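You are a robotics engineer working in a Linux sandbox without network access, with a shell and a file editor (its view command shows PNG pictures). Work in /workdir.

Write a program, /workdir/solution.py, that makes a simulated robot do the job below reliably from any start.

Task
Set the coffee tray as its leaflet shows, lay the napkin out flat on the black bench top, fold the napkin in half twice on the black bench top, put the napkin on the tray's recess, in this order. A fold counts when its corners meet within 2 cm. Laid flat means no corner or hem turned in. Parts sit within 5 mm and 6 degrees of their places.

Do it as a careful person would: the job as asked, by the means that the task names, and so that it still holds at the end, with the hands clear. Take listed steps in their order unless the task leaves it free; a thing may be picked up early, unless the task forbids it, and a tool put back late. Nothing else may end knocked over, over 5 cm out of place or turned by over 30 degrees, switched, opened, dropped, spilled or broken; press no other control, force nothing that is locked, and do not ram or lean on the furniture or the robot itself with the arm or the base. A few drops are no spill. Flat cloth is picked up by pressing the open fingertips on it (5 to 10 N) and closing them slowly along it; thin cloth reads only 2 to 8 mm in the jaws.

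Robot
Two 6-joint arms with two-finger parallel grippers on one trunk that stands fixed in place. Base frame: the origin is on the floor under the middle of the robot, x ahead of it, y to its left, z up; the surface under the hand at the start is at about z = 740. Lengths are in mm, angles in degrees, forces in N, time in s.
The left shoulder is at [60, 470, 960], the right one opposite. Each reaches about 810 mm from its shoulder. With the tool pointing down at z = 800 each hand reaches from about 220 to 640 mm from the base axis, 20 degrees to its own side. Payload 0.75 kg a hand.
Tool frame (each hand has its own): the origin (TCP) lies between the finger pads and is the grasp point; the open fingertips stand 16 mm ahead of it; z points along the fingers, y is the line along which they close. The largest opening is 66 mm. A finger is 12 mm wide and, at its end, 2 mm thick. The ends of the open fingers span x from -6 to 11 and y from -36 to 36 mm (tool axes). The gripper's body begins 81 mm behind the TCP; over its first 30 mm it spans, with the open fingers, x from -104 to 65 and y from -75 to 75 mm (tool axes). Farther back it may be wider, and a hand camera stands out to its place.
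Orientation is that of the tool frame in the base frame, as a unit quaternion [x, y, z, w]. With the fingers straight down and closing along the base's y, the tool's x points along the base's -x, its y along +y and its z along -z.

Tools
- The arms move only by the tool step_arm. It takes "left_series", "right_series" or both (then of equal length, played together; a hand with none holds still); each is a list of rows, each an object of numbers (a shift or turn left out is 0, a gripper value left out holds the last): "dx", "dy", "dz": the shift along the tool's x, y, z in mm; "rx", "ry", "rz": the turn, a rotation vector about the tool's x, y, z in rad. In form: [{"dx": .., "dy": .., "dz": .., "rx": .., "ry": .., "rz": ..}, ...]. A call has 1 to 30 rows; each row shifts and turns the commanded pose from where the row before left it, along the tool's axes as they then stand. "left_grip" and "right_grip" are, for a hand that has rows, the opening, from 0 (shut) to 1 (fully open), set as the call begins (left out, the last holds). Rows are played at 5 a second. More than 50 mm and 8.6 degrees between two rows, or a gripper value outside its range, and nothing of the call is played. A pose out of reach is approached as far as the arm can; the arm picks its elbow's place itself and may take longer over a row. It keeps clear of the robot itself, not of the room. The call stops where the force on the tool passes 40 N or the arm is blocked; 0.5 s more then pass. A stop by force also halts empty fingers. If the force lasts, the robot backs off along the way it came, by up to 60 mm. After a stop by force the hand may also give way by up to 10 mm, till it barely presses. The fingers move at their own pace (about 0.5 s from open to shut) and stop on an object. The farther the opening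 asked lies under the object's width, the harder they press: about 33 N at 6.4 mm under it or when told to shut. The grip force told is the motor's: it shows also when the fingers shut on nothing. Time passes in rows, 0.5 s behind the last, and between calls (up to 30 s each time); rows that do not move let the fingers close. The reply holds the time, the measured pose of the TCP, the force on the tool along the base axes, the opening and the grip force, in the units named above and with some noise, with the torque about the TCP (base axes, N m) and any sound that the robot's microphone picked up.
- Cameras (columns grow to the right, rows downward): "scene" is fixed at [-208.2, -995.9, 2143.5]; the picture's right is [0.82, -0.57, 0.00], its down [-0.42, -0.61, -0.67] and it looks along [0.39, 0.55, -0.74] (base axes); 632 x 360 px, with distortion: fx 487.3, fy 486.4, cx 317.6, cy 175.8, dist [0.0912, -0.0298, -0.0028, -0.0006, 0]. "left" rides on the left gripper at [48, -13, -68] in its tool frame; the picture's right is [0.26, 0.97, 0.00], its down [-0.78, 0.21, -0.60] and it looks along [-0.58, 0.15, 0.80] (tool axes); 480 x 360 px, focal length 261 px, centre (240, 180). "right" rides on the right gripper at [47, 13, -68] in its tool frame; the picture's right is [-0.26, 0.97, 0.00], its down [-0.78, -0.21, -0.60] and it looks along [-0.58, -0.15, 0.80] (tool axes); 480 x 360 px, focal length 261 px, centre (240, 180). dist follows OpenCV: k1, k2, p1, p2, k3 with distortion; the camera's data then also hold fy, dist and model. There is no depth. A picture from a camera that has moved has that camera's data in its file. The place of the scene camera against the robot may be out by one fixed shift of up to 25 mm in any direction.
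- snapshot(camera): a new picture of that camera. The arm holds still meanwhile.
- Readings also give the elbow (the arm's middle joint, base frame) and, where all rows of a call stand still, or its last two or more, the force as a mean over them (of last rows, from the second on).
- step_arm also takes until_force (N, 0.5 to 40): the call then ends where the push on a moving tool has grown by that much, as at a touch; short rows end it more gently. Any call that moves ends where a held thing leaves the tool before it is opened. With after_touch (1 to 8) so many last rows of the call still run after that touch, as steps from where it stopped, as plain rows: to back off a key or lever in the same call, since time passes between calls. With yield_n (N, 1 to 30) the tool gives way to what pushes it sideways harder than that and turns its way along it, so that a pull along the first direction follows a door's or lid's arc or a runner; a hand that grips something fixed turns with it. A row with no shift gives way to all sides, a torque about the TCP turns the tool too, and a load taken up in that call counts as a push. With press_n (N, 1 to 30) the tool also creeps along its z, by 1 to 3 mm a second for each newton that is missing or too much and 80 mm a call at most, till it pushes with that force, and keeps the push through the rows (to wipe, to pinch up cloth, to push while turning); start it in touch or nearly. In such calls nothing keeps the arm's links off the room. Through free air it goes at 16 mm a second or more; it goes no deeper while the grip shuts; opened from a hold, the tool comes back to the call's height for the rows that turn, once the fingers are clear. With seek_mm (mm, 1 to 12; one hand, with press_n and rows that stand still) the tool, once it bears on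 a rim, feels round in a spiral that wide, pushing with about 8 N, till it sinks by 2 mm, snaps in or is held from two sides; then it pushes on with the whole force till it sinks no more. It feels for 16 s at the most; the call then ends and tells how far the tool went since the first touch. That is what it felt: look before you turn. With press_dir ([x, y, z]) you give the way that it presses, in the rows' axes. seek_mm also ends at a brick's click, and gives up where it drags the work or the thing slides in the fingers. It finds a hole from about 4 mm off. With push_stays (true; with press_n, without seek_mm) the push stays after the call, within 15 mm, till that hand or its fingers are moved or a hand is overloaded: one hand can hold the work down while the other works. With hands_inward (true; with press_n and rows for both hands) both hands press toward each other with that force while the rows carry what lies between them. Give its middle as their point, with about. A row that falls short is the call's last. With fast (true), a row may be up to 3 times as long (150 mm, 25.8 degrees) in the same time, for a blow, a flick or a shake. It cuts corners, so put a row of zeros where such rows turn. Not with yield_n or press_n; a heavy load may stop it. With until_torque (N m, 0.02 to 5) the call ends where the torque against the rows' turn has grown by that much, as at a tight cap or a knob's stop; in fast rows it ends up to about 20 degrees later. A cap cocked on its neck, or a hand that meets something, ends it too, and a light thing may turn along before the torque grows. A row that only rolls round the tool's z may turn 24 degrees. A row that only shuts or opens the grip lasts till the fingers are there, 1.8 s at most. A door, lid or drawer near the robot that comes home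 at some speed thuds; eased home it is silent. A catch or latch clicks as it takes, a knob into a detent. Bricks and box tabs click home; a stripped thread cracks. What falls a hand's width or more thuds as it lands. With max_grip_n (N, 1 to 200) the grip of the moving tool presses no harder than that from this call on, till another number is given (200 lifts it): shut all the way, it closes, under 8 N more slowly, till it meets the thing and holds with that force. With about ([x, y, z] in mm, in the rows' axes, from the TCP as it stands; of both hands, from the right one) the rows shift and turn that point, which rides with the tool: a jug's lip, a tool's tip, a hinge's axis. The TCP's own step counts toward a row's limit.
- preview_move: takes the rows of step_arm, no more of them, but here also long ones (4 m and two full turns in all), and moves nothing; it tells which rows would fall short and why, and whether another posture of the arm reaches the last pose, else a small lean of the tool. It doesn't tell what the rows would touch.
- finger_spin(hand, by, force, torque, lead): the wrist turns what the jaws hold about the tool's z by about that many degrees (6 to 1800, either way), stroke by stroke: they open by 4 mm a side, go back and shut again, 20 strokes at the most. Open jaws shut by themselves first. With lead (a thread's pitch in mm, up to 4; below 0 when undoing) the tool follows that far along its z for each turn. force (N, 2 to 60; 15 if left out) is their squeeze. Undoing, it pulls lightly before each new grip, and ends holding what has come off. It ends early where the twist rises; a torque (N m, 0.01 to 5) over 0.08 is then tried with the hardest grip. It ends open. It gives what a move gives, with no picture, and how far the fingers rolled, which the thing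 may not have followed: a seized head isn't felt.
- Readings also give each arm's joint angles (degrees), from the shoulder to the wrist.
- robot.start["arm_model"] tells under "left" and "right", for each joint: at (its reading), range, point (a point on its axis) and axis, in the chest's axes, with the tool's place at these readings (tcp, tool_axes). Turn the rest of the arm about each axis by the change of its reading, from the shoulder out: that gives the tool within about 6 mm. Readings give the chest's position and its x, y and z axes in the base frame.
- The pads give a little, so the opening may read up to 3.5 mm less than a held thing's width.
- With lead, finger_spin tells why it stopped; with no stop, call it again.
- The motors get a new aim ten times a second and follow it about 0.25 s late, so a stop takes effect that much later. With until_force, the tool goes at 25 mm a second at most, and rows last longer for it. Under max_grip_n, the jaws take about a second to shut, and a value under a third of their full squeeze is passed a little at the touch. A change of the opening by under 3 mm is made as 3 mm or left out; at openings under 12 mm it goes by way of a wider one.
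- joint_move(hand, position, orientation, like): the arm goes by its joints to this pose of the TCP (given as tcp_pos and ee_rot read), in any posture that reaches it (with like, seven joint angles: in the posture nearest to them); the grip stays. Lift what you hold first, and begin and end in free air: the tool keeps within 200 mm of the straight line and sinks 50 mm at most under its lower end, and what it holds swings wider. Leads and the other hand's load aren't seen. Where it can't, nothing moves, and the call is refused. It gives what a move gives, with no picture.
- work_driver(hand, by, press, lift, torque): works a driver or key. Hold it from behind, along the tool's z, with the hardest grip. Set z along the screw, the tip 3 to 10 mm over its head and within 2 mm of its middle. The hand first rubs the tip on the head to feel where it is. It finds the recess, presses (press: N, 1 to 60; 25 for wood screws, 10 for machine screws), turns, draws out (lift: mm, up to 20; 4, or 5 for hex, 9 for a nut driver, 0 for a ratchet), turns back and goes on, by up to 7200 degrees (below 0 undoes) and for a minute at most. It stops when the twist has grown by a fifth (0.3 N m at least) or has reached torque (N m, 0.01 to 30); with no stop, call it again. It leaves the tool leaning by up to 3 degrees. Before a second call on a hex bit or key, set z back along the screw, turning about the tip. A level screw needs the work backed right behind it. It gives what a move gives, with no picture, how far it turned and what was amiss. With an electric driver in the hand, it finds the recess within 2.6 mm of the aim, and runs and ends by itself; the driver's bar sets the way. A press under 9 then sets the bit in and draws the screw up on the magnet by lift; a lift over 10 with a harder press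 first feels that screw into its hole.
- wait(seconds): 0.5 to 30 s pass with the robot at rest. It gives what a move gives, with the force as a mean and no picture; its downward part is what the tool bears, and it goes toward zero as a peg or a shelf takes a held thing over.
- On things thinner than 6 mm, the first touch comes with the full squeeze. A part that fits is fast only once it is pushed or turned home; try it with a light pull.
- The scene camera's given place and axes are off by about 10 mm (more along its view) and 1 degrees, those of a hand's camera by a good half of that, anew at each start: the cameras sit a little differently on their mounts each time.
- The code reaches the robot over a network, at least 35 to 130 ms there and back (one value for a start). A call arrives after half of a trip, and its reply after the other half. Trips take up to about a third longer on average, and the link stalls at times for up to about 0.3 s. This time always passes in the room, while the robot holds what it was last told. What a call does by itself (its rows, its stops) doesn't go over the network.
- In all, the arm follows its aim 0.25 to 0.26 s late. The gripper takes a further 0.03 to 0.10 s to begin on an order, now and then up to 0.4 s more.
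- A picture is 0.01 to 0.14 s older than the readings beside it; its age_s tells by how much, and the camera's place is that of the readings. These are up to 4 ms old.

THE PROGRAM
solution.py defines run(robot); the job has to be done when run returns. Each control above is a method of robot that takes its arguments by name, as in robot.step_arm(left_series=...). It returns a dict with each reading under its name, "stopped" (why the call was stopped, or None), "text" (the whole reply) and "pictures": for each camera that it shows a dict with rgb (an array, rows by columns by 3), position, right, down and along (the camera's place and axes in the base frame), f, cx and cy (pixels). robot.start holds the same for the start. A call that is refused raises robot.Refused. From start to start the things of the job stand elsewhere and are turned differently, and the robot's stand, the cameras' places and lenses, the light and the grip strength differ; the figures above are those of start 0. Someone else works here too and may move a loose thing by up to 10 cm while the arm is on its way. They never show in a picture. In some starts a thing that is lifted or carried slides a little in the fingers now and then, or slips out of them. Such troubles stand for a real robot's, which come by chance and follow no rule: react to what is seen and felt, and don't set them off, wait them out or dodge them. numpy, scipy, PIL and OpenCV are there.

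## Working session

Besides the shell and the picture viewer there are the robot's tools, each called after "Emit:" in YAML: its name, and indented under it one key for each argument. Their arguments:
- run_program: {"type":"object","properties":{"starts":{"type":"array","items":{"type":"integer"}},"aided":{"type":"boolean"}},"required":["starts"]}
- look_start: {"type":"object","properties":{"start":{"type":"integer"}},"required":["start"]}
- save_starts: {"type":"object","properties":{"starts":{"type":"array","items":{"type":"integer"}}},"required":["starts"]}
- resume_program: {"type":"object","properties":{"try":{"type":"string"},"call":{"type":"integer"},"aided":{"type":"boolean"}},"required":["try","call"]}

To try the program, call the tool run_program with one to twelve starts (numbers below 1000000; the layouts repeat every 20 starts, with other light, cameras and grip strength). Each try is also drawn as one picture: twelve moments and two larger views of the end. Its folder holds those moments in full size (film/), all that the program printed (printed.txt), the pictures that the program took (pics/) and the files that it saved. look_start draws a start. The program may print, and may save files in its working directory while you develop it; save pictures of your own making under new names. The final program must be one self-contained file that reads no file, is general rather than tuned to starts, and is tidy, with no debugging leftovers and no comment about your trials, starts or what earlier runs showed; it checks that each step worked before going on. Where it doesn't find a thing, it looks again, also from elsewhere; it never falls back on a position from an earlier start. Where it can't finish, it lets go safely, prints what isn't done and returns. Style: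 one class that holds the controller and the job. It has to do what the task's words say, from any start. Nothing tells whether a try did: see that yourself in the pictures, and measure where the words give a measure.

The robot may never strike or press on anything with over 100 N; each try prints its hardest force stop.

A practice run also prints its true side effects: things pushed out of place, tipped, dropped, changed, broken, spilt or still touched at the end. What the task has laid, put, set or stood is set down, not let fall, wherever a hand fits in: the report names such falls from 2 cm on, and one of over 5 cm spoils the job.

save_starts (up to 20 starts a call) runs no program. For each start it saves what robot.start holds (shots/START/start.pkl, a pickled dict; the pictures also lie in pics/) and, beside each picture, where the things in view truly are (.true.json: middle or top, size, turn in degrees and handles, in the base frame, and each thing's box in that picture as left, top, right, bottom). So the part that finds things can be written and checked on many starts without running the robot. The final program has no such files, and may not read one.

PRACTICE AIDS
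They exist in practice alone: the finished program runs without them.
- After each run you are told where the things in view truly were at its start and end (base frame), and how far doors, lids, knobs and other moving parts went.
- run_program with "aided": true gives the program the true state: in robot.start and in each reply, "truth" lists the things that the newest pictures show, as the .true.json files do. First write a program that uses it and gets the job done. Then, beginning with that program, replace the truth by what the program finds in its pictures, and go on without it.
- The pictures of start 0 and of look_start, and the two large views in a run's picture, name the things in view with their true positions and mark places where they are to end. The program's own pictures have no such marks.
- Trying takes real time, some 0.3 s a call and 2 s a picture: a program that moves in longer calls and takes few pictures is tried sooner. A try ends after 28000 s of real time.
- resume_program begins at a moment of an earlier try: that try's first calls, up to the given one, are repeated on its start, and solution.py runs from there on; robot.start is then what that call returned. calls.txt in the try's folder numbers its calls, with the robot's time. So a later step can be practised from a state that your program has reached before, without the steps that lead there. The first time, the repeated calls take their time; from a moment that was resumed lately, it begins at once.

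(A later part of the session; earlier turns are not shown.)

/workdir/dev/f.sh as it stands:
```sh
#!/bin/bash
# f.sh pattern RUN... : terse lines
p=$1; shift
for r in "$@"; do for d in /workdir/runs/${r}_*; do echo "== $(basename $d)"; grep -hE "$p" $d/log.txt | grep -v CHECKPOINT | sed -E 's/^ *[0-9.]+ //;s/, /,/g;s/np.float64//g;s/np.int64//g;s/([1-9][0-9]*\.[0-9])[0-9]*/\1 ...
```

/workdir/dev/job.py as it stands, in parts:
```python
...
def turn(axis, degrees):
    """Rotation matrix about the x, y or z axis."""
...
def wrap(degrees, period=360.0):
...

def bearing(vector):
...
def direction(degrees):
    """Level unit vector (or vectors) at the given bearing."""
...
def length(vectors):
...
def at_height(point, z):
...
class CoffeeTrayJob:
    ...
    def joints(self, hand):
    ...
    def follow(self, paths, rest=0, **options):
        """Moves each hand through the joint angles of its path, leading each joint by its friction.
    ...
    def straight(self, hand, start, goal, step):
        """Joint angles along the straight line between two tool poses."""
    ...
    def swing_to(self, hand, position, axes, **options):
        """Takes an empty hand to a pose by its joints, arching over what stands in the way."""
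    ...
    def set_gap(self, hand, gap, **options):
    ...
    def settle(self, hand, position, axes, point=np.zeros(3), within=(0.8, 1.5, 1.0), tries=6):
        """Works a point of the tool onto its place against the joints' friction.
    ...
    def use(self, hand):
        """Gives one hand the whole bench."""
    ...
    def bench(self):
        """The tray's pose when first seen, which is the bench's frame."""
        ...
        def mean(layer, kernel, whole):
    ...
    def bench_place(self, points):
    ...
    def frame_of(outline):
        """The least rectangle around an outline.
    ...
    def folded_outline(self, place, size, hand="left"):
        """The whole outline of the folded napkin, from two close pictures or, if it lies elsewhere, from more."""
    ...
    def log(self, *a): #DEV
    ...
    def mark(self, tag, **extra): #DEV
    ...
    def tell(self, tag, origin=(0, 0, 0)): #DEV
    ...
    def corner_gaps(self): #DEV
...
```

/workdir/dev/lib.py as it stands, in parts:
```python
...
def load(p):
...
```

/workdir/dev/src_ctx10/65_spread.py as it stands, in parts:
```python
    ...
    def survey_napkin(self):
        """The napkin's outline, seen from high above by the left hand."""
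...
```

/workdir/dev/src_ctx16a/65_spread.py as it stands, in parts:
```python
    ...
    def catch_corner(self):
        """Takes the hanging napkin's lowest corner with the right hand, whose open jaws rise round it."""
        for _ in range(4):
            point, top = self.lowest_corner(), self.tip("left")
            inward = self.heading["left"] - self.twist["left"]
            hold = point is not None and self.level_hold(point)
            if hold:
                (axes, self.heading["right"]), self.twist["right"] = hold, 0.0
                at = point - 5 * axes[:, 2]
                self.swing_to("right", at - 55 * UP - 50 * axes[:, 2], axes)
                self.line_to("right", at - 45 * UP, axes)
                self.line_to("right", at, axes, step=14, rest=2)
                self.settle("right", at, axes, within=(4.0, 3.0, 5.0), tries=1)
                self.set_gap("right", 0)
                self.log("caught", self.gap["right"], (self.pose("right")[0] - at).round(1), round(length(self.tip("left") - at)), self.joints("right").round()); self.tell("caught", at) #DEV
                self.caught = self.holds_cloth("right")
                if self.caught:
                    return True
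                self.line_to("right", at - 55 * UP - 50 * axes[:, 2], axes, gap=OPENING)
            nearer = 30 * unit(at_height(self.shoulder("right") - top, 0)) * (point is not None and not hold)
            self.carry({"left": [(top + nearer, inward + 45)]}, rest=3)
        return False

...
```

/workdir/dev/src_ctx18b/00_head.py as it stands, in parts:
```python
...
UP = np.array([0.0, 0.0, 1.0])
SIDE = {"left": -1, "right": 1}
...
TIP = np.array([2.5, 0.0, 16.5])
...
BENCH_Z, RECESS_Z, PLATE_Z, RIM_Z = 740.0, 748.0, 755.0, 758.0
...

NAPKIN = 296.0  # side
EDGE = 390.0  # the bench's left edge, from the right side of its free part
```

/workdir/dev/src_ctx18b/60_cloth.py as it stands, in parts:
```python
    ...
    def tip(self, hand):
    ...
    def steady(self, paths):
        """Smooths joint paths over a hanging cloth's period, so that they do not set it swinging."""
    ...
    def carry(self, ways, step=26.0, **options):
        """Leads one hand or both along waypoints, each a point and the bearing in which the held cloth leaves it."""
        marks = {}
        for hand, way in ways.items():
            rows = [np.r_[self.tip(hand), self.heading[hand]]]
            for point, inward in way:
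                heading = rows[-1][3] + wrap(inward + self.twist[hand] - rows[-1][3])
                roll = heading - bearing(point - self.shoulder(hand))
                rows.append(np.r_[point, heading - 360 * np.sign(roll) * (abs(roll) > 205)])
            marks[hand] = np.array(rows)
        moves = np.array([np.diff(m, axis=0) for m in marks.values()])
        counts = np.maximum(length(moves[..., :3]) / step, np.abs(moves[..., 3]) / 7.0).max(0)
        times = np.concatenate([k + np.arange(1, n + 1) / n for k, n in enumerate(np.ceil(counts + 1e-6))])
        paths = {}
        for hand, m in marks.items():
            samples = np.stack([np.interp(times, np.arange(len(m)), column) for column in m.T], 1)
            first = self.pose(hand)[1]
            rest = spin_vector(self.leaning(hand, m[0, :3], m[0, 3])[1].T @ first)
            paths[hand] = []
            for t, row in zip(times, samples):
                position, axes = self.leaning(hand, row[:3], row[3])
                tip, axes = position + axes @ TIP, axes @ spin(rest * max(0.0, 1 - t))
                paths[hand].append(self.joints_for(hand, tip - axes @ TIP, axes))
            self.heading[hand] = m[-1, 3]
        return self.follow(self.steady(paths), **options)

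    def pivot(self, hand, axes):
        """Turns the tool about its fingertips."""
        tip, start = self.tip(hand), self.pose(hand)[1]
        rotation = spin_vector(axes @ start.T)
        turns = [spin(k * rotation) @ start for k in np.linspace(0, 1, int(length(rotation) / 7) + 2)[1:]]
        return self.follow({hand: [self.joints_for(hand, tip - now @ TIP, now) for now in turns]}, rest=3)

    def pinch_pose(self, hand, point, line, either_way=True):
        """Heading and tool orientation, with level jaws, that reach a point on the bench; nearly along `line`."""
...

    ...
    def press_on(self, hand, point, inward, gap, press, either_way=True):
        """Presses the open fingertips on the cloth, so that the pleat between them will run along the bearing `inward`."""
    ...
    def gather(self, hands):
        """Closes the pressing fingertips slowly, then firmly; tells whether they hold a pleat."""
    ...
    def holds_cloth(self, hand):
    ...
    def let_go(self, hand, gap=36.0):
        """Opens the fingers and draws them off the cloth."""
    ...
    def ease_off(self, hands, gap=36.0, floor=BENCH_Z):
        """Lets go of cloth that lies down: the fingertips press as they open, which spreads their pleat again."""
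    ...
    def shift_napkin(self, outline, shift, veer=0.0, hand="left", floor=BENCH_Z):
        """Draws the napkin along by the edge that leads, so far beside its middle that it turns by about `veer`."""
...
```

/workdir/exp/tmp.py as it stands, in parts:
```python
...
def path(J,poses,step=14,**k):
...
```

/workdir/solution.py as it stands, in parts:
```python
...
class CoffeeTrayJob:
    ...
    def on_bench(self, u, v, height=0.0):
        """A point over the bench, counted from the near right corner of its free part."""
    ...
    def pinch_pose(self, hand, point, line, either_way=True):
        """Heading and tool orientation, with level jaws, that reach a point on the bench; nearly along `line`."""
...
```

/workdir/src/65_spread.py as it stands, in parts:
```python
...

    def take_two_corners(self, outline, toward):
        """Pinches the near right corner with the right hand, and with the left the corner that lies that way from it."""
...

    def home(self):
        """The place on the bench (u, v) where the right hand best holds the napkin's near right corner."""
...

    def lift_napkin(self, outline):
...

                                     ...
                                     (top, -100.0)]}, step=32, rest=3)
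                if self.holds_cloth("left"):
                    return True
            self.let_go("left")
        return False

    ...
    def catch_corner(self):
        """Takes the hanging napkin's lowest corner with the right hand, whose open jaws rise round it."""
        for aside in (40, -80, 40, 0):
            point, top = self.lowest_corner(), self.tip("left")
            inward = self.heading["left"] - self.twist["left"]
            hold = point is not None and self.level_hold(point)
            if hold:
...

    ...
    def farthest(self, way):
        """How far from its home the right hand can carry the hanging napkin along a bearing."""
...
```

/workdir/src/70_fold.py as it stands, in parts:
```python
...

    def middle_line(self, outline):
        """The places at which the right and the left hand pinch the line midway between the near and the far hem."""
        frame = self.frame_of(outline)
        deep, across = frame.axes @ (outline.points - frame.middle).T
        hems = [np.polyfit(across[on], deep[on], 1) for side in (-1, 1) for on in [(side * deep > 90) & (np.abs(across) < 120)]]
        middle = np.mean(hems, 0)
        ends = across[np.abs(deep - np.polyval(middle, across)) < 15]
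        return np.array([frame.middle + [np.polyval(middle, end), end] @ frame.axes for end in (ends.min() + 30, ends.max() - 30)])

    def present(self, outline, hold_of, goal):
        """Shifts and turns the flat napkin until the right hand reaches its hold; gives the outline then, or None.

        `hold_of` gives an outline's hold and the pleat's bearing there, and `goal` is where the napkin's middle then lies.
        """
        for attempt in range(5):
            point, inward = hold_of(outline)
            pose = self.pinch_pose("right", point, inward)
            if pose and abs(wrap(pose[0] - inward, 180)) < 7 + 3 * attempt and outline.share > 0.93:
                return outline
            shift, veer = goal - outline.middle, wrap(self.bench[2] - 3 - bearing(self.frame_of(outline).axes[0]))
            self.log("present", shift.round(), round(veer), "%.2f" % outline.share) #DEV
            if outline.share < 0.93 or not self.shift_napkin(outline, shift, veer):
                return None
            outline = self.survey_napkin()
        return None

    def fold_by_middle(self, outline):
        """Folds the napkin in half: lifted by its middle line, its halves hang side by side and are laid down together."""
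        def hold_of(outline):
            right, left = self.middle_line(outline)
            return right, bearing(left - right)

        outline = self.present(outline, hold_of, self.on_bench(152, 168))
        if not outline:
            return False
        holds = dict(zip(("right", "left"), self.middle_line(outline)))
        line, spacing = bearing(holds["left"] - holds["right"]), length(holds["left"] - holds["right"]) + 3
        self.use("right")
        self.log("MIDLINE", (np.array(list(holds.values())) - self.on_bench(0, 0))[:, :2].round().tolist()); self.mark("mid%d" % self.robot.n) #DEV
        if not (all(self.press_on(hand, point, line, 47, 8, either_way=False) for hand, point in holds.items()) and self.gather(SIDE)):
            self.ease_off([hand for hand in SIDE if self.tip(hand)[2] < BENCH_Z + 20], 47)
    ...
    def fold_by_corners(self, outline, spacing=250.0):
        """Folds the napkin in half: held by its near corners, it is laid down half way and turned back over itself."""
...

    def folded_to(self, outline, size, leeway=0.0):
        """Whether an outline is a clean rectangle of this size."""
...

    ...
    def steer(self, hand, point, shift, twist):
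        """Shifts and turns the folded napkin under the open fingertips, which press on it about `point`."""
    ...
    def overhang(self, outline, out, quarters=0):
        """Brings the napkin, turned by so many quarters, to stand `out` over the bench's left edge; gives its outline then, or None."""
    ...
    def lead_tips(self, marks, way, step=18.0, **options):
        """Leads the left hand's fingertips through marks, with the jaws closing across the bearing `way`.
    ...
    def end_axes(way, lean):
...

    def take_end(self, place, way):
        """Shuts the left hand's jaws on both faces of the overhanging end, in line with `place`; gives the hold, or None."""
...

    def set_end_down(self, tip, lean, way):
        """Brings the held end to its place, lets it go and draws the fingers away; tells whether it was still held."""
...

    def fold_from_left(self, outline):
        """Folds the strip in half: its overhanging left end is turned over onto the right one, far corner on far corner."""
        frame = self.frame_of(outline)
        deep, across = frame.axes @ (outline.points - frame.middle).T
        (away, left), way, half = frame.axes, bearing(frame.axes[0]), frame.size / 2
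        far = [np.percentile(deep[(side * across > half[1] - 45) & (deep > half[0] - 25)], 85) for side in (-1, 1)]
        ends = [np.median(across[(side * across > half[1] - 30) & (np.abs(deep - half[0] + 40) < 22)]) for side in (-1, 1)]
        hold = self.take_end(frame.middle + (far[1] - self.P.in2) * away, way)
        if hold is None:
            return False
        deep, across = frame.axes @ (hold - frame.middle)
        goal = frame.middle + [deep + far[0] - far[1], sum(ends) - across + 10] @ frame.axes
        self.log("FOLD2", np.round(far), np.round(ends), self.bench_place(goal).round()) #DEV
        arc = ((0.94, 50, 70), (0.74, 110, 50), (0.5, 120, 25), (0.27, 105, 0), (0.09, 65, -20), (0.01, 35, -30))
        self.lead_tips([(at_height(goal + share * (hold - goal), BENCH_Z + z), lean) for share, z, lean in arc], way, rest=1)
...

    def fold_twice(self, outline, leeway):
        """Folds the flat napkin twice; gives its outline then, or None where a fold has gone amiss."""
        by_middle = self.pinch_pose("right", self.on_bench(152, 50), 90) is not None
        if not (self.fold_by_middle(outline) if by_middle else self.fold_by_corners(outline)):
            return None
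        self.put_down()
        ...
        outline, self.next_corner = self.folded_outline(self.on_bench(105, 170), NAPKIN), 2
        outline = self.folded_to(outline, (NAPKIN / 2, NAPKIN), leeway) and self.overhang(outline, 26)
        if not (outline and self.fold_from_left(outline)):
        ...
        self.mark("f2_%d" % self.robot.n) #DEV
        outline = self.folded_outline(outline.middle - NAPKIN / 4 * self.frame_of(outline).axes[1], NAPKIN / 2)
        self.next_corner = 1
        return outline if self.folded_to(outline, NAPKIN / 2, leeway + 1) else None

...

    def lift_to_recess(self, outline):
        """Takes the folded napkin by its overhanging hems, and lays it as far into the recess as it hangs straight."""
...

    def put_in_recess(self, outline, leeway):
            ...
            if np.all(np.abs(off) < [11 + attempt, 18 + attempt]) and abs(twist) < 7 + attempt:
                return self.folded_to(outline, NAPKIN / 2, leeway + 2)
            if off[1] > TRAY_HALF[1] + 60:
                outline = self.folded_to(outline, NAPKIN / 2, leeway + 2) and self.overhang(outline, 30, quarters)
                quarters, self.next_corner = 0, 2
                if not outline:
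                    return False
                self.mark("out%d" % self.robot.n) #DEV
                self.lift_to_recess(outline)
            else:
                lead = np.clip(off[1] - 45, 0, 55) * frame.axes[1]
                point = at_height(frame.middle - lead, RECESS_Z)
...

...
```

View /tmp/m.png

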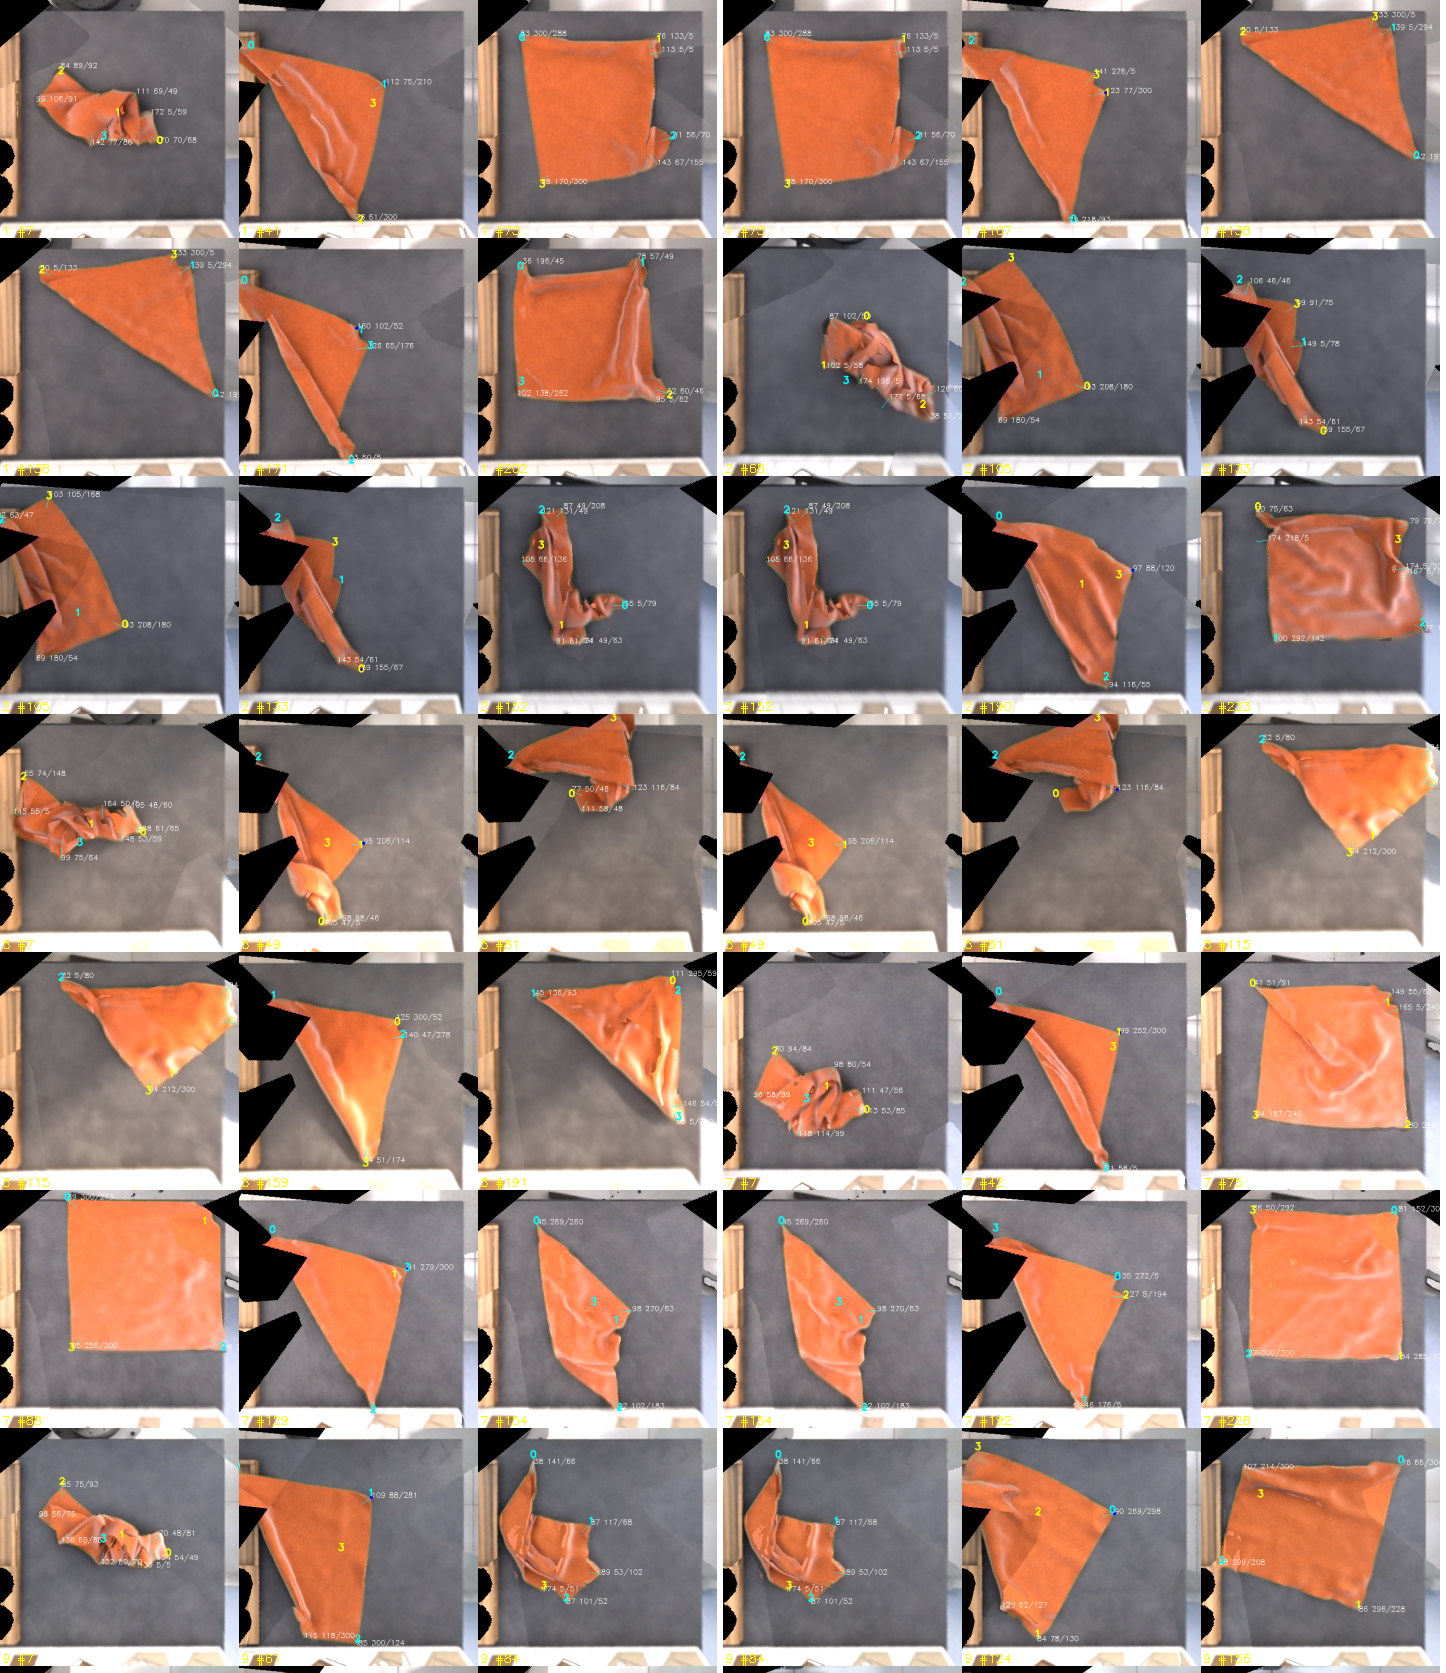

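```bash
cd /workdir; sed -n 1,40p runs/112_start10/log.txt | grep -v CHECK | cut -c1-170 | sed -n 3,26p; W=120 dev/f.sh "STOPPED|firm|pull|ALOFT" 112 | grep -B3 -A2 STOPPED | grep -v "force on" | cut -c1-110 | head -60
```

```text
   7.7 #7 kite [162.  72.]
   7.7 #7 TRUTH from [[78, 186, 1], [73, 90, 1], [-39, -17, 1], [-7, 7, 4]] 0.22 810.0
  16.7 #13 press left 35.7 [-0.1  -1.6   1.33] [-1.3, 0.6, 11.3] 19 19 0
  19.8 #14 soft ('left', 10.3)
  20.6 #15 firm ('left', 1.7)
  22.6 #16 STOPPED stopped in row 5 (left hand): the held thing left the tool; the commanded pose is now the measured one []
  28.8 #17 STOPPED stopped in row 28 (right hand): the force on the tool passed its limit at 58 N (the readings are from after the stop); the commanded pose is now the me
  34.9 #20 STOPPED stopped in row 4 (right hand): the force on the tool passed its limit at 53 N (the readings are from after the stop); the commanded pose is now the mea
  41.1 #23 STOPPED stopped in row 4 (right hand): the force on the tool passed its limit at 54 N (the readings are from after the stop); the commanded pose is now the mea
  46.2 #26 STOPPED stopped in row 4 (right hand): the force on the tool passed its limit at 48 N (the readings are from after the stop); the commanded pose is now the mea
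  49.0 #28 ALOFT ['left']
  76.2 #40 TRUTH survey 0.21 [[241, 258, 1], [235, 162, 1], [125, 45, 1], [152, 67, 4]] 0.22 808.0
  76.2 #40 kite [240. 228.]
  76.2 #40 TRUTH from [[1, 30, 1], [-4, -65, 1], [-114, -182, 1], [-87, -160, 4]] 0.22 808.0
  83.8 #45 press left 35.5 [ 1.4  -0.35  2.63] [-7.3, 4.4, 11.4] -24 -24 0
  86.5 #46 soft ('left', 0.0)
  87.3 #47 firm ('left', 0.0)
  90.7 #49 kite [167.  64.]
  90.7 #49 TRUTH from [[69, 193, 15], [68, 83, 1], [-42, -18, 1], [-15, 0, 6]] 0.23 800.0
  97.1 #54 press left 36.3 [-0.6  -0.82  1.31] [-1.2, 0.4, 9.5] 18 18 0
 100.0 #55 soft ('left', 2.7)
 100.8 #56 firm ('left', 2.7)
 118.2 #63 lowest [  28.    7. -253.] 1.9
 118.2 #63 TRUTH low [[56, 6, -5], [-10, -14, 15], [-16, 33, 231], [-38, 8, 257]] 0.1 1442.0
#44 pull 294 4.2 12.5 2.7 1.7
#65 firm ('left',0)
#76 firm ('left',1.7)
#77 STOPPED stopped in row 4 (left hand): the held thing left the tool; the commanded pose is now the measured
#77 ALOFT ['right']
#100 firm ('left',2)
--
#183 pull 212 4.5 -5.8 1.8 1
== 112_start10
#15 firm ('left',1.7)
#16 STOPPED stopped in row 5 (left hand): the held thing left the tool; the commanded pose is now the measured
#28 ALOFT ['left']
#47 firm ('left',0)
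--
#36 pull 298 2.2 12.5 2.2 1.3
#37 pull 304 3.7 13.2 2.2 1.3
#58 firm ('left',2.2)
#59 STOPPED stopped in row 10 (left hand): the held thing left the tool; the commanded pose is now the measure
#61 pull 237 3.9 -3.3 0.6 1.3
#62 pull 250 3.6 -3.2 0.6 1.3
--
#106 firm ('left',2.2)
#118 pull 339 2.5 14.5 2.2 0.5
#138 firm ('left',2.9)
#139 STOPPED stopped in row 5 (left hand): the held thing left the tool; the commanded pose is now the measure
#139 ALOFT ['right']
#162 firm ('left',2.2)
--
#49 pull 316 3.1 -6.9 2.1 1.5
#50 pull 326 4.2 -5.7 2.1 1.5
#70 firm ('left',1.8)
#71 STOPPED stopped in row 4 (left hand): the held thing left the tool; the commanded pose is now the measured
#71 ALOFT ['right']
#91 firm ('left',1.7)
```

```bash
cd /workdir; cat > /tmp/r.py <<'E'
import sys,pickle,numpy as np
src=open('/workdir/solution.py').read(); g={}; exec(src,g)
st=pickle.load(open('/workdir/runs/112_start13/ck_flat105.pkl','rb'))[0]
J=g['CoffeeTrayJob'].__new__(g['CoffeeTrayJob']); J.__dict__.update(st); J.skins={}
for line in (45,90):
  print('line',line)
  for v in (12,20,28,36,44):
    row=[]
    for u in (12,20,30,45,60,80,100):
        p=J.pinch_pose('right',J.on_bench(u,v),line)
        row.append('   --  ' if not p else '%3d/%2d '%(g['wrap'](p[0]-line),np.degrees(np.arccos(-p[1][2,2]))))
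    print(v,''.join(row))
E
ls runs/112_start13/ck_* | head -5; python3 /tmp/r.py
```

```text
runs/112_start13/ck_c164.pkl
runs/112_start13/ck_c223.pkl
runs/112_start13/ck_c282.pkl
runs/112_start13/ck_c342.pkl
runs/112_start13/ck_c403.pkl
line 45
12    --     --     --     --     --     --     --  
20    --     --     --     --     --     --     --  
28    --     --     --     --     --     --     --  
36  48/29  48/33  48/33    --     --     --     --  
44  36/29  36/33  36/33    --     --     --     --  
line 90
12    --     --     --     --     --     --     --  
20    --     --     --     --     --     --     --  
28    --     --     --     --     --     --     --  
36   6/33   6/33    --     --     --     --     --  
44   0/33   0/33   0/36    --     --     --     --  
```

```bash
cd /workdir; cp -r src dev/src_ctx19a; python3 - <<'E'
p='src/70_fold.py'; s=open(p).read()
a=s.index("    def middle_line"); b=s.index("    def folded_to")
s=s[:a]+'''    def middle_line(self, outline):
        """The places at which the right and the left hand pinch the line midway between the near and the far hem."""
        frame = self.frame_of(outline)
        deep, across = frame.axes @ (outline.points - frame.middle).T
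        near, far = (np.polyfit(across[on], deep[on], 1) for side in (-1, 1)
                     for on in [(side * deep > 0.3 * frame.size[0]) & (np.abs(across) < 120)])
        middle = (near + far) / 2 if frame.size[0] > NAPKIN - 25 else far - [0, NAPKIN / 2 - 2]
        ends = across[np.abs(deep - np.polyval(middle, across) - 5) < 15]
        return np.array([frame.middle + [np.polyval(middle, end), end] @ frame.axes for end in (ends.min() + 30, ends.max() - 30)])

    def present(self, outline):
        """Shifts and turns the flat napkin until the right hand reaches its middle line; gives the holds then, or None.

        Where the bench lies far to the left, that takes the near half hanging over the bench's edge.
        """
        roomy = self.pinch_pose("right", self.on_bench(152, 50), 90) is not None
        for attempt in range(5 if roomy else 9):
            frame, holds = self.frame_of(outline), self.middle_line(outline)
            line, middle = bearing(holds[1] - holds[0]), holds.mean(0)
            if outline.share * NAPKIN ** 2 < 0.85 * frame.size.prod() or frame.size[1] < NAPKIN - 20 or roomy and outline.share < 0.93:
                return None
            pose = self.pinch_pose("right", holds[0], line)
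            if pose and abs(wrap(pose[0] - line, 180)) < 7 + 3 * attempt:
                return holds
            veer = wrap(self.bench[2] + 90 - 3 * roomy - line)
            shift = self.on_bench(152, 168) - middle if roomy else self.on_bench(20, 41) - middle - turn("z", veer) @ (holds[0] - middle)
            self.log("present", shift.round(), round(veer), "%.2f" % outline.share, self.bench_place(holds).round().tolist()) #DEV
            if roomy:
                moved = self.shift_napkin(outline, shift, veer)
            else:
                shift *= min(1, 70 / length(shift))
                moved = self.steer("left", middle - (self.bench_place(middle + shift)[0] - 25) * frame.axes[0] + UP, shift, veer)
            if not moved:
                return None
            outline = self.survey_napkin()
        return None

    def fold_by_middle(self, outline):
        """Folds the napkin in half: lifted by its middle line, its halves hang side by side and are laid down together.

        On the way down the hems first brush along the bench, which turns their corners out.
        """
        holds = self.present(outline)
        if holds is None:
            return False
        line, spacing = bearing(holds[1] - holds[0]), length(holds[1] - holds[0]) + 3
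        holds = dict(zip(("right", "left"), holds))
        self.use("right")
        self.log("MIDLINE", (np.array(list(holds.values())) - self.on_bench(0, 0))[:, :2].round().tolist()); self.mark("mid%d" % self.robot.n) #DEV
        if not (all(self.press_on(hand, point, line, 47, 8, either_way=False) for hand, point in holds.items()) and self.gather(SIDE)):
            self.ease_off([hand for hand in SIDE if self.tip(hand)[2] < BENCH_Z + 20], 47)
            return False
        self.tell("held", self.on_bench(0, 0)) #DEV
        (u, v), run = np.clip(self.home(), (0, 42), (40, 50)), min(260, self.farthest(0) - 10)
        stroke = ((1, 165), (0.95, 146), (0.55, 106), (0.1, 15), (0, 8))
        ways = {hand: [(point + 110 * UP, line), (point + 170 * UP, line),
                       *[(self.on_bench(u + share * run, v + spacing * (hand == "left"), z), 90) for share, z in stroke]]
                for hand, point in holds.items()}
        self.carry({hand: way[:3] for hand, way in ways.items()}, rest=2)
        self.tell("hang", self.on_bench(0, 0)); self.log("tips", *[(self.tip(h) - self.on_bench(0, 0)).round() for h in holds], *self.gap.values()) #DEV
        self.carry({hand: way[3:] for hand, way in ways.items()}, rest=2)
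        self.tell("down", self.on_bench(0, 0)); self.log("tips", *[(self.tip(h) - self.on_bench(0, 0)).round() for h in holds], *self.gap.values()) #DEV
        held = all(map(self.holds_cloth, SIDE))
        if max(self.tip(hand)[2] for hand in SIDE) < BENCH_Z + 45:
            for hand in SIDE:
                self.let_go(hand)
        return held

'''+s[b:]
s=s.replace('''        by_middle = self.pinch_pose("right", self.on_bench(152, 50), 90) is not None
        if not (self.fold_by_middle(outline) if by_middle else self.fold_by_corners(outline)):
''','''        if not self.fold_by_middle(outline):
''')
a=s.index("    def take_end"); b=s.index("    def set_end_down")
s=s[:a]+'''    def far_corner(self, outline, side):
        """The far corner, on the left (1) or the right (-1), that the folded napkin's outermost hems make."""
        frame = self.frame_of(outline)
        (deep, across), half = frame.axes * [[1], [side]] @ (outline.points - frame.middle).T, frame.size / 2
        far = np.percentile(deep[(across > half[1] - 45) & (deep > half[0] - 25)], 85)
        end = np.percentile(across[(deep > half[0] - 55) & (across > half[1] - 25)], 70)
        return frame.middle + [far, side * end] @ frame.axes

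    def grip_end(self, place, way, depth=np.inf):
        """Shuts the left hand's jaws on both faces of the overhanging end, at most `depth` deep; gives where, and the thickness."""
        axes, left = self.end_axes(way, 76), direction(way + 90)
        hold = at_height(place - min(self.bench_place(place)[1] - EDGE - 5, depth) * left, BENCH_Z + 2)
        if length(self.tip("left") - hold) > 45:
            self.swing_to("left", hold + 75 * left + 85 * UP, axes, gap=56)
            self.lead_tips([(hold + 50 * left, 76), (hold + 6 * left, 76)], way, rest=2)
        else:
            self.set_gap("left", 56)
            self.lead_tips([(hold + 2 * left, 76)], way, step=6, rest=2)
        self.settle("left", hold - axes @ TIP, axes, TIP, within=(1.5, 2.0, 1.5), tries=3)
        hold, gaps = self.tip("left"), []
        for _ in range(1 if np.isinf(depth) else 3):
            self.set_gap("left", 0, max_grip_n=200)
            gaps.append(self.gap["left"])
        self.log("end hold", gaps, self.bench_place(hold).round(1), self.bench_place(place).round(1)); self.tell("end", self.on_bench(0, 0)) #DEV
        return hold, np.mean(gaps)

    def leave_end(self, way):
        """Opens the left hand and takes it off the overhanging end."""
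        aside = self.tip("left") + 55 * direction(way + 90)
        self.set_gap("left", 56)
        self.lead_tips([(aside, 76), (aside + 90 * UP, 76)], way)

'''+s[b:]
a=s.index("    def fold_from_left"); b=s.index("        arc = ((0.94")
s=s[:a]+'''    def fold_from_left(self, outline):
        """Folds the strip in half: its overhanging left end is turned over onto the right one, far corner on far corner."""
        (away, left), corner = self.frame_of(outline).axes, self.far_corner(outline, 1)
        way = bearing(away)
        hold, thickness = self.grip_end(corner - 35 * away, way)
        if not 1.0 < thickness < 6:
            self.leave_end(way)
            return False
        goal = at_height(self.far_corner(outline, -1) + (hold - corner) @ away * away + ((corner - hold) @ left + 10) * left, BENCH_Z)
        self.log("FOLD2", self.bench_place(goal).round()) #DEV
'''+s[b:]
a=s.index("    def lift_to_recess"); b=s.index("        deep, across = frame.axes @ (hold - frame.middle)\n        way, hang")
s=s[:a]+'''    def take_corners(self, outline, leeway):
        """Takes the folded napkin near its overhanging loose corners, if all four are felt at the very tip; gives the hold, or None."""
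        away, corner = self.frame_of(outline).axes[0], self.far_corner(outline, 1)
        way = bearing(away)
        at_tip = self.grip_end(corner - (10 + leeway) * away, way, 16 + leeway)[1]
        if at_tip > FOUR_LAYERS - 0.7:
            hold, thickness = self.grip_end(corner - 30 * away, way)
            self.log("LAYERS %.2f %.2f" % (at_tip, thickness), "true", self.corner_gaps()) #DEV
            if at_tip > FOUR_LAYERS - 0.35 and FOUR_LAYERS - 0.5 < thickness < 8:
                return hold
        self.log("LAYERS short %.2f" % at_tip, "true", self.corner_gaps()) #DEV
        self.leave_end(way)
        return None

    def lift_to_recess(self, outline, hold):
        """Lays the folded napkin, which is held by its left hems, as far into the recess as it hangs straight."""
        frame = self.frame_of(outline)
'''+s[b:]
s=s.replace('''                quarters, self.next_corner = 0, 2
                if not outline:
                    return False
                self.mark("out%d" % self.robot.n) #DEV
                self.lift_to_recess(outline)
''','''                quarters, self.next_corner = 0, 2
                self.mark("out%d" % self.robot.n) #DEV
                hold = self.take_corners(outline, leeway) if outline else None
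                if hold is None:
                    return False
                self.lift_to_recess(outline, hold)
''')
s=s.replace("                return self.folded_to(outline, NAPKIN / 2, leeway + 2)\n","                return self.folded_to(outline, NAPKIN / 2 - 4, leeway + 9)\n")
s=s.replace("""                outline = self.folded_to(outline, NAPKIN / 2, leeway + 2) and self.overhang(outline, 30, quarters)
""","""                outline = self.folded_to(outline, NAPKIN / 2, leeway + 2) and self.overhang(outline, 30, quarters)
""")
s=s.replace("""        self.next_corner = 1
        return outline if self.folded_to(outline, NAPKIN / 2, leeway + 1) else None""","""        self.next_corner = 1
        return outline""")
s=s.replace("""        outline = self.folded_outline(outline.middle - NAPKIN / 4 * self.frame_of(outline).axes[1], NAPKIN / 2)
        self.next_corner = 1
        return outline""","""        self.next_corner = 1
        return self.folded_outline(outline.middle - NAPKIN / 4 * self.frame_of(outline).axes[1], NAPKIN / 2)""")
s=s.replace("self.folded_to(outline, (NAPKIN / 2, NAPKIN), leeway)","self.folded_to(outline, (NAPKIN / 2, NAPKIN), leeway + 3)")
open(p,'w').write(s)

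p='src/00_head.py'; s=open(p).read()
s=s.replace("NAPKIN = 296.0  # side\n","NAPKIN = 296.0  # side\nFOUR_LAYERS = 3.0  # what the shut jaws read on the twice folded napkin; each layer less takes off about 0.55\n")
open(p,'w').write(s)

p='src/65_spread.py'; s=open(p).read()
a=s.index("    def take_two_corners"); b=s.index("    def home")
s=s[:a]+s[b:]
s=s.replace('''                if self.holds_cloth("left"):
                    return True
            self.let_go("left")''','''                if self.holds_cloth("left"):
                    return True
            self.let_go("left")''')
s=s.replace('''        for aside in (40, -80, 40, 0):
            point, top''','''        for aside in (40, -80, 40, 0):
            if not self.holds_cloth("left") or self.tip("left")[2] < BENCH_Z + 520:
                break
            point, top''')
open(p,'w').write(s)

p='src/60_cloth.py'; s=open(p).read()
s=s.replace('''        return self.follow(self.steady(paths), **options)
''','''        for _ in range(4):
            if self.follow(self.steady(paths), **options):
                return True
            if "left the tool" not in (self.reply["stopped"] or "") or not all(map(self.holds_cloth, paths)):
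                break
            passed = np.argmin(sum(length(path - self.joints(hand)) for hand, path in paths.items()) + 0.5 * np.arange(len(paths[hand])))
            paths = {hand: path[passed:] for hand, path in paths.items()}
        return False
''')
a=s.index("    def pivot"); b=s.index("    def pinch_pose")
s=s[:a]+s[b:]
open(p,'w').write(s)
E
grep -n "pivot\|corner_near" src/*.py | cut -c1-120; sed -n '/def lead_tips/,/def end_axes/p' src/70_fold.py; sed -n '/def set_end_down/,/def leave(/p' src/70_fold.py | grep -v "#DEV"
```

```text
src/65_spread.py:18:    def corner_near(self, outline, spot):
src/65_spread.py:221:            corner = self.corner_near(outline, tip)
    def lead_tips(self, marks, way, step=18.0, **options):
        """Leads the left hand's fingertips through marks, with the jaws closing across the bearing `way`.

        A mark is a point and the angle by which the fingers lean toward the tray, or as near to that as reach allows.
        """
        path, start = [], self.pose("left")
        for tip, lean in marks:
            leans = sorted(np.arange(-40.0, 90.0, 2.0), key=lambda angle: abs(angle - lean))
            poses = [(tip - axes @ TIP, axes) for angle in leans for axes in [self.end_axes(way, angle)]]
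            goal = next((pose for pose in poses if self.reaches("left", *pose, 4)), poses[0])
            path += self.straight("left", start, goal, step)
            start = goal
        return self.follow({"left": path}, **options) and start

    @staticmethod
    def end_axes(way, lean):
    def set_end_down(self, tip, lean, way):
        """Brings the held end to its place, lets it go and draws the fingers away; tells whether it was still held."""
        pose = self.lead_tips([(tip, lean)], way, step=10, rest=2)
        if pose:
            self.settle("left", *pose, TIP, within=(1.2, 1.5, 1.5), tries=4)
        held = self.holds_cloth("left")
        self.set_gap("left", 24)
        position, axes = self.pose("left")
        self.line_to("left", position - 50 * axes[:, 2], step=10)
        return held

    def fold_from_left(self, outline):
        """Folds the strip in half: its overhanging left end is turned over onto the right one, far corner on far corner."""
        (away, left), corner = self.frame_of(outline).axes, self.far_corner(outline, 1)
        way = bearing(away)
        hold, thickness = self.grip_end(corner - 35 * away, way)
        if not 1.0 < thickness < 6:
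            self.leave_end(way)
            return False
        goal = at_height(self.far_corner(outline, -1) + (hold - corner) @ away * away + ((corner - hold) @ left + 10) * left, BENCH_Z)
        arc = ((0.94, 50, 70), (0.74, 110, 50), (0.5, 120, 25), (0.27, 105, 0), (0.09, 65, -20), (0.01, 35, -30))
        self.lead_tips([(at_height(goal + share * (hold - goal), BENCH_Z + z), lean) for share, z, lean in arc], way, rest=1)
        return self.set_end_down(goal + 12 * UP, -30, way)

    def fold_twice(self, outline, leeway):
        """Folds the flat napkin twice; gives its outline then, or None where a fold has gone amiss."""
        if not self.fold_by_middle(outline):
            return None
        self.put_down()
        outline, self.next_corner = self.folded_outline(self.on_bench(105, 170), NAPKIN), 2
        outline = self.folded_to(outline, (NAPKIN / 2, NAPKIN), leeway + 3) and self.overhang(outline, 26)
        if not (outline and self.fold_from_left(outline)):
            return None
        self.next_corner = 1
        return self.folded_outline(outline.middle - NAPKIN / 4 * self.frame_of(outline).axes[1], NAPKIN / 2)

    # ---------------------------------------------------------------- the napkin's way to the tray

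    def take_corners(self, outline, leeway):
        """Takes the folded napkin near its overhanging loose corners, if all four are felt at the very tip; gives the hold, or None."""
        away, corner = self.frame_of(outline).axes[0], self.far_corner(outline, 1)
        way = bearing(away)
        at_tip = self.grip_end(corner - (10 + leeway) * away, way, 16 + leeway)[1]
        if at_tip > FOUR_LAYERS - 0.7:
            hold, thickness = self.grip_end(corner - 30 * away, way)
            if at_tip > FOUR_LAYERS - 0.35 and FOUR_LAYERS - 0.5 < thickness < 8:
                return hold
        self.leave_end(way)
        return None

    def lift_to_recess(self, outline, hold):
        """Lays the folded napkin, which is held by its left hems, as far into the recess as it hangs straight."""
        frame = self.frame_of(outline)
        deep, across = frame.axes @ (hold - frame.middle)
        way, hang = self.estimate[TRAY_POSE][2], across + frame.size[1] / 2
        left, axes = direction(way + 90), self.end_axes(way, 58)
        stroke = hang * np.array([z * UP - back * left for back, z in
                                  ((0.86, 1.15), (0.84, 0.98), (0.68, 0.85), (0.42, 0.62), (0.2, 0.36), (0.06, 0.2))])
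        for short in np.arange(0.0, 130.0, 5.0):
            goal = self.on_tray([RECESS_U - 4 + deep, across + short, RECESS_Z])
            if self.reaches("left", goal + stroke[0] - axes @ TIP, axes, 4):
                break
        self.lead_tips([(hold + 60 * UP - 25 * left, 50), (hold + 120 * UP - 70 * left, 15), (hold + 170 * UP - 140 * left, 0),
                        (goal + stroke[0] + 20 * UP + 70 * left, 0), (goal + stroke[0], 0)], way, step=22, rest=4)
        self.lead_tips(list(zip(goal + stroke[1:], (0, 0, 15, 30, 40))), way, step=12, rest=1)
        self.set_end_down(goal + (13 if short < 25 else 20) * UP, 45, way)

    def put_in_recess(self, outline, leeway):
        """Brings the folded napkin to the middle of the recess; tells whether it lies there, still folded."""
        middle, quarters = self.on_tray([RECESS_U, 0.0, RECESS_Z]), 1
        for attempt in range(6):
            frame = self.frame_of(outline)
            off, twist = self.to_tray(frame.middle)[:2] - [RECESS_U, 0.0], self.estimate[TRAY_POSE][2] - bearing(frame.axes[0])
            if np.all(np.abs(off) < [11 + attempt, 18 + attempt]) and abs(twist) < 7 + attempt:
                return self.folded_to(outline, NAPKIN / 2 - 4, leeway + 9)
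            if off[1] > TRAY_HALF[1] + 60:
                outline = self.folded_to(outline, NAPKIN / 2, leeway + 2) and self.overhang(outline, 30, quarters)
                quarters, self.next_corner = 0, 2
                hold = self.take_corners(outline, leeway) if outline else None
                if hold is None:
                    return False
                self.lift_to_recess(outline, hold)
            else:
                lead = np.clip(off[1] - 45, 0, 55) * frame.axes[1]
                point = at_height(frame.middle - lead, RECESS_Z)
                self.steer("right", point + 5 * UP, middle - turn("z", twist) @ lead - point, twist)
            outline = self.folded_outline(middle + 20 * direction(90), NAPKIN / 2, "right")
        return False

    def do_napkin(self):
        """Lays the napkin flat, folds it and puts it on the tray, beginning anew where a step goes amiss."""
        for attempt in range(7):
            self.done = [step for step in self.done if step in PARTS]
            outline, leeway = self.lay_flat(), max(attempt - 2, 0)
            self.done.append("flat")
            outline = self.fold_twice(outline, leeway)
            if outline:
                self.done.append("folded")
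                if self.put_in_recess(outline, leeway):
                    self.done.append("placed")
                    return
        raise self.Trouble("the napkin's folds did not come out")

    # ---------------------------------------------------------------- the whole job

    def leave(self):
```

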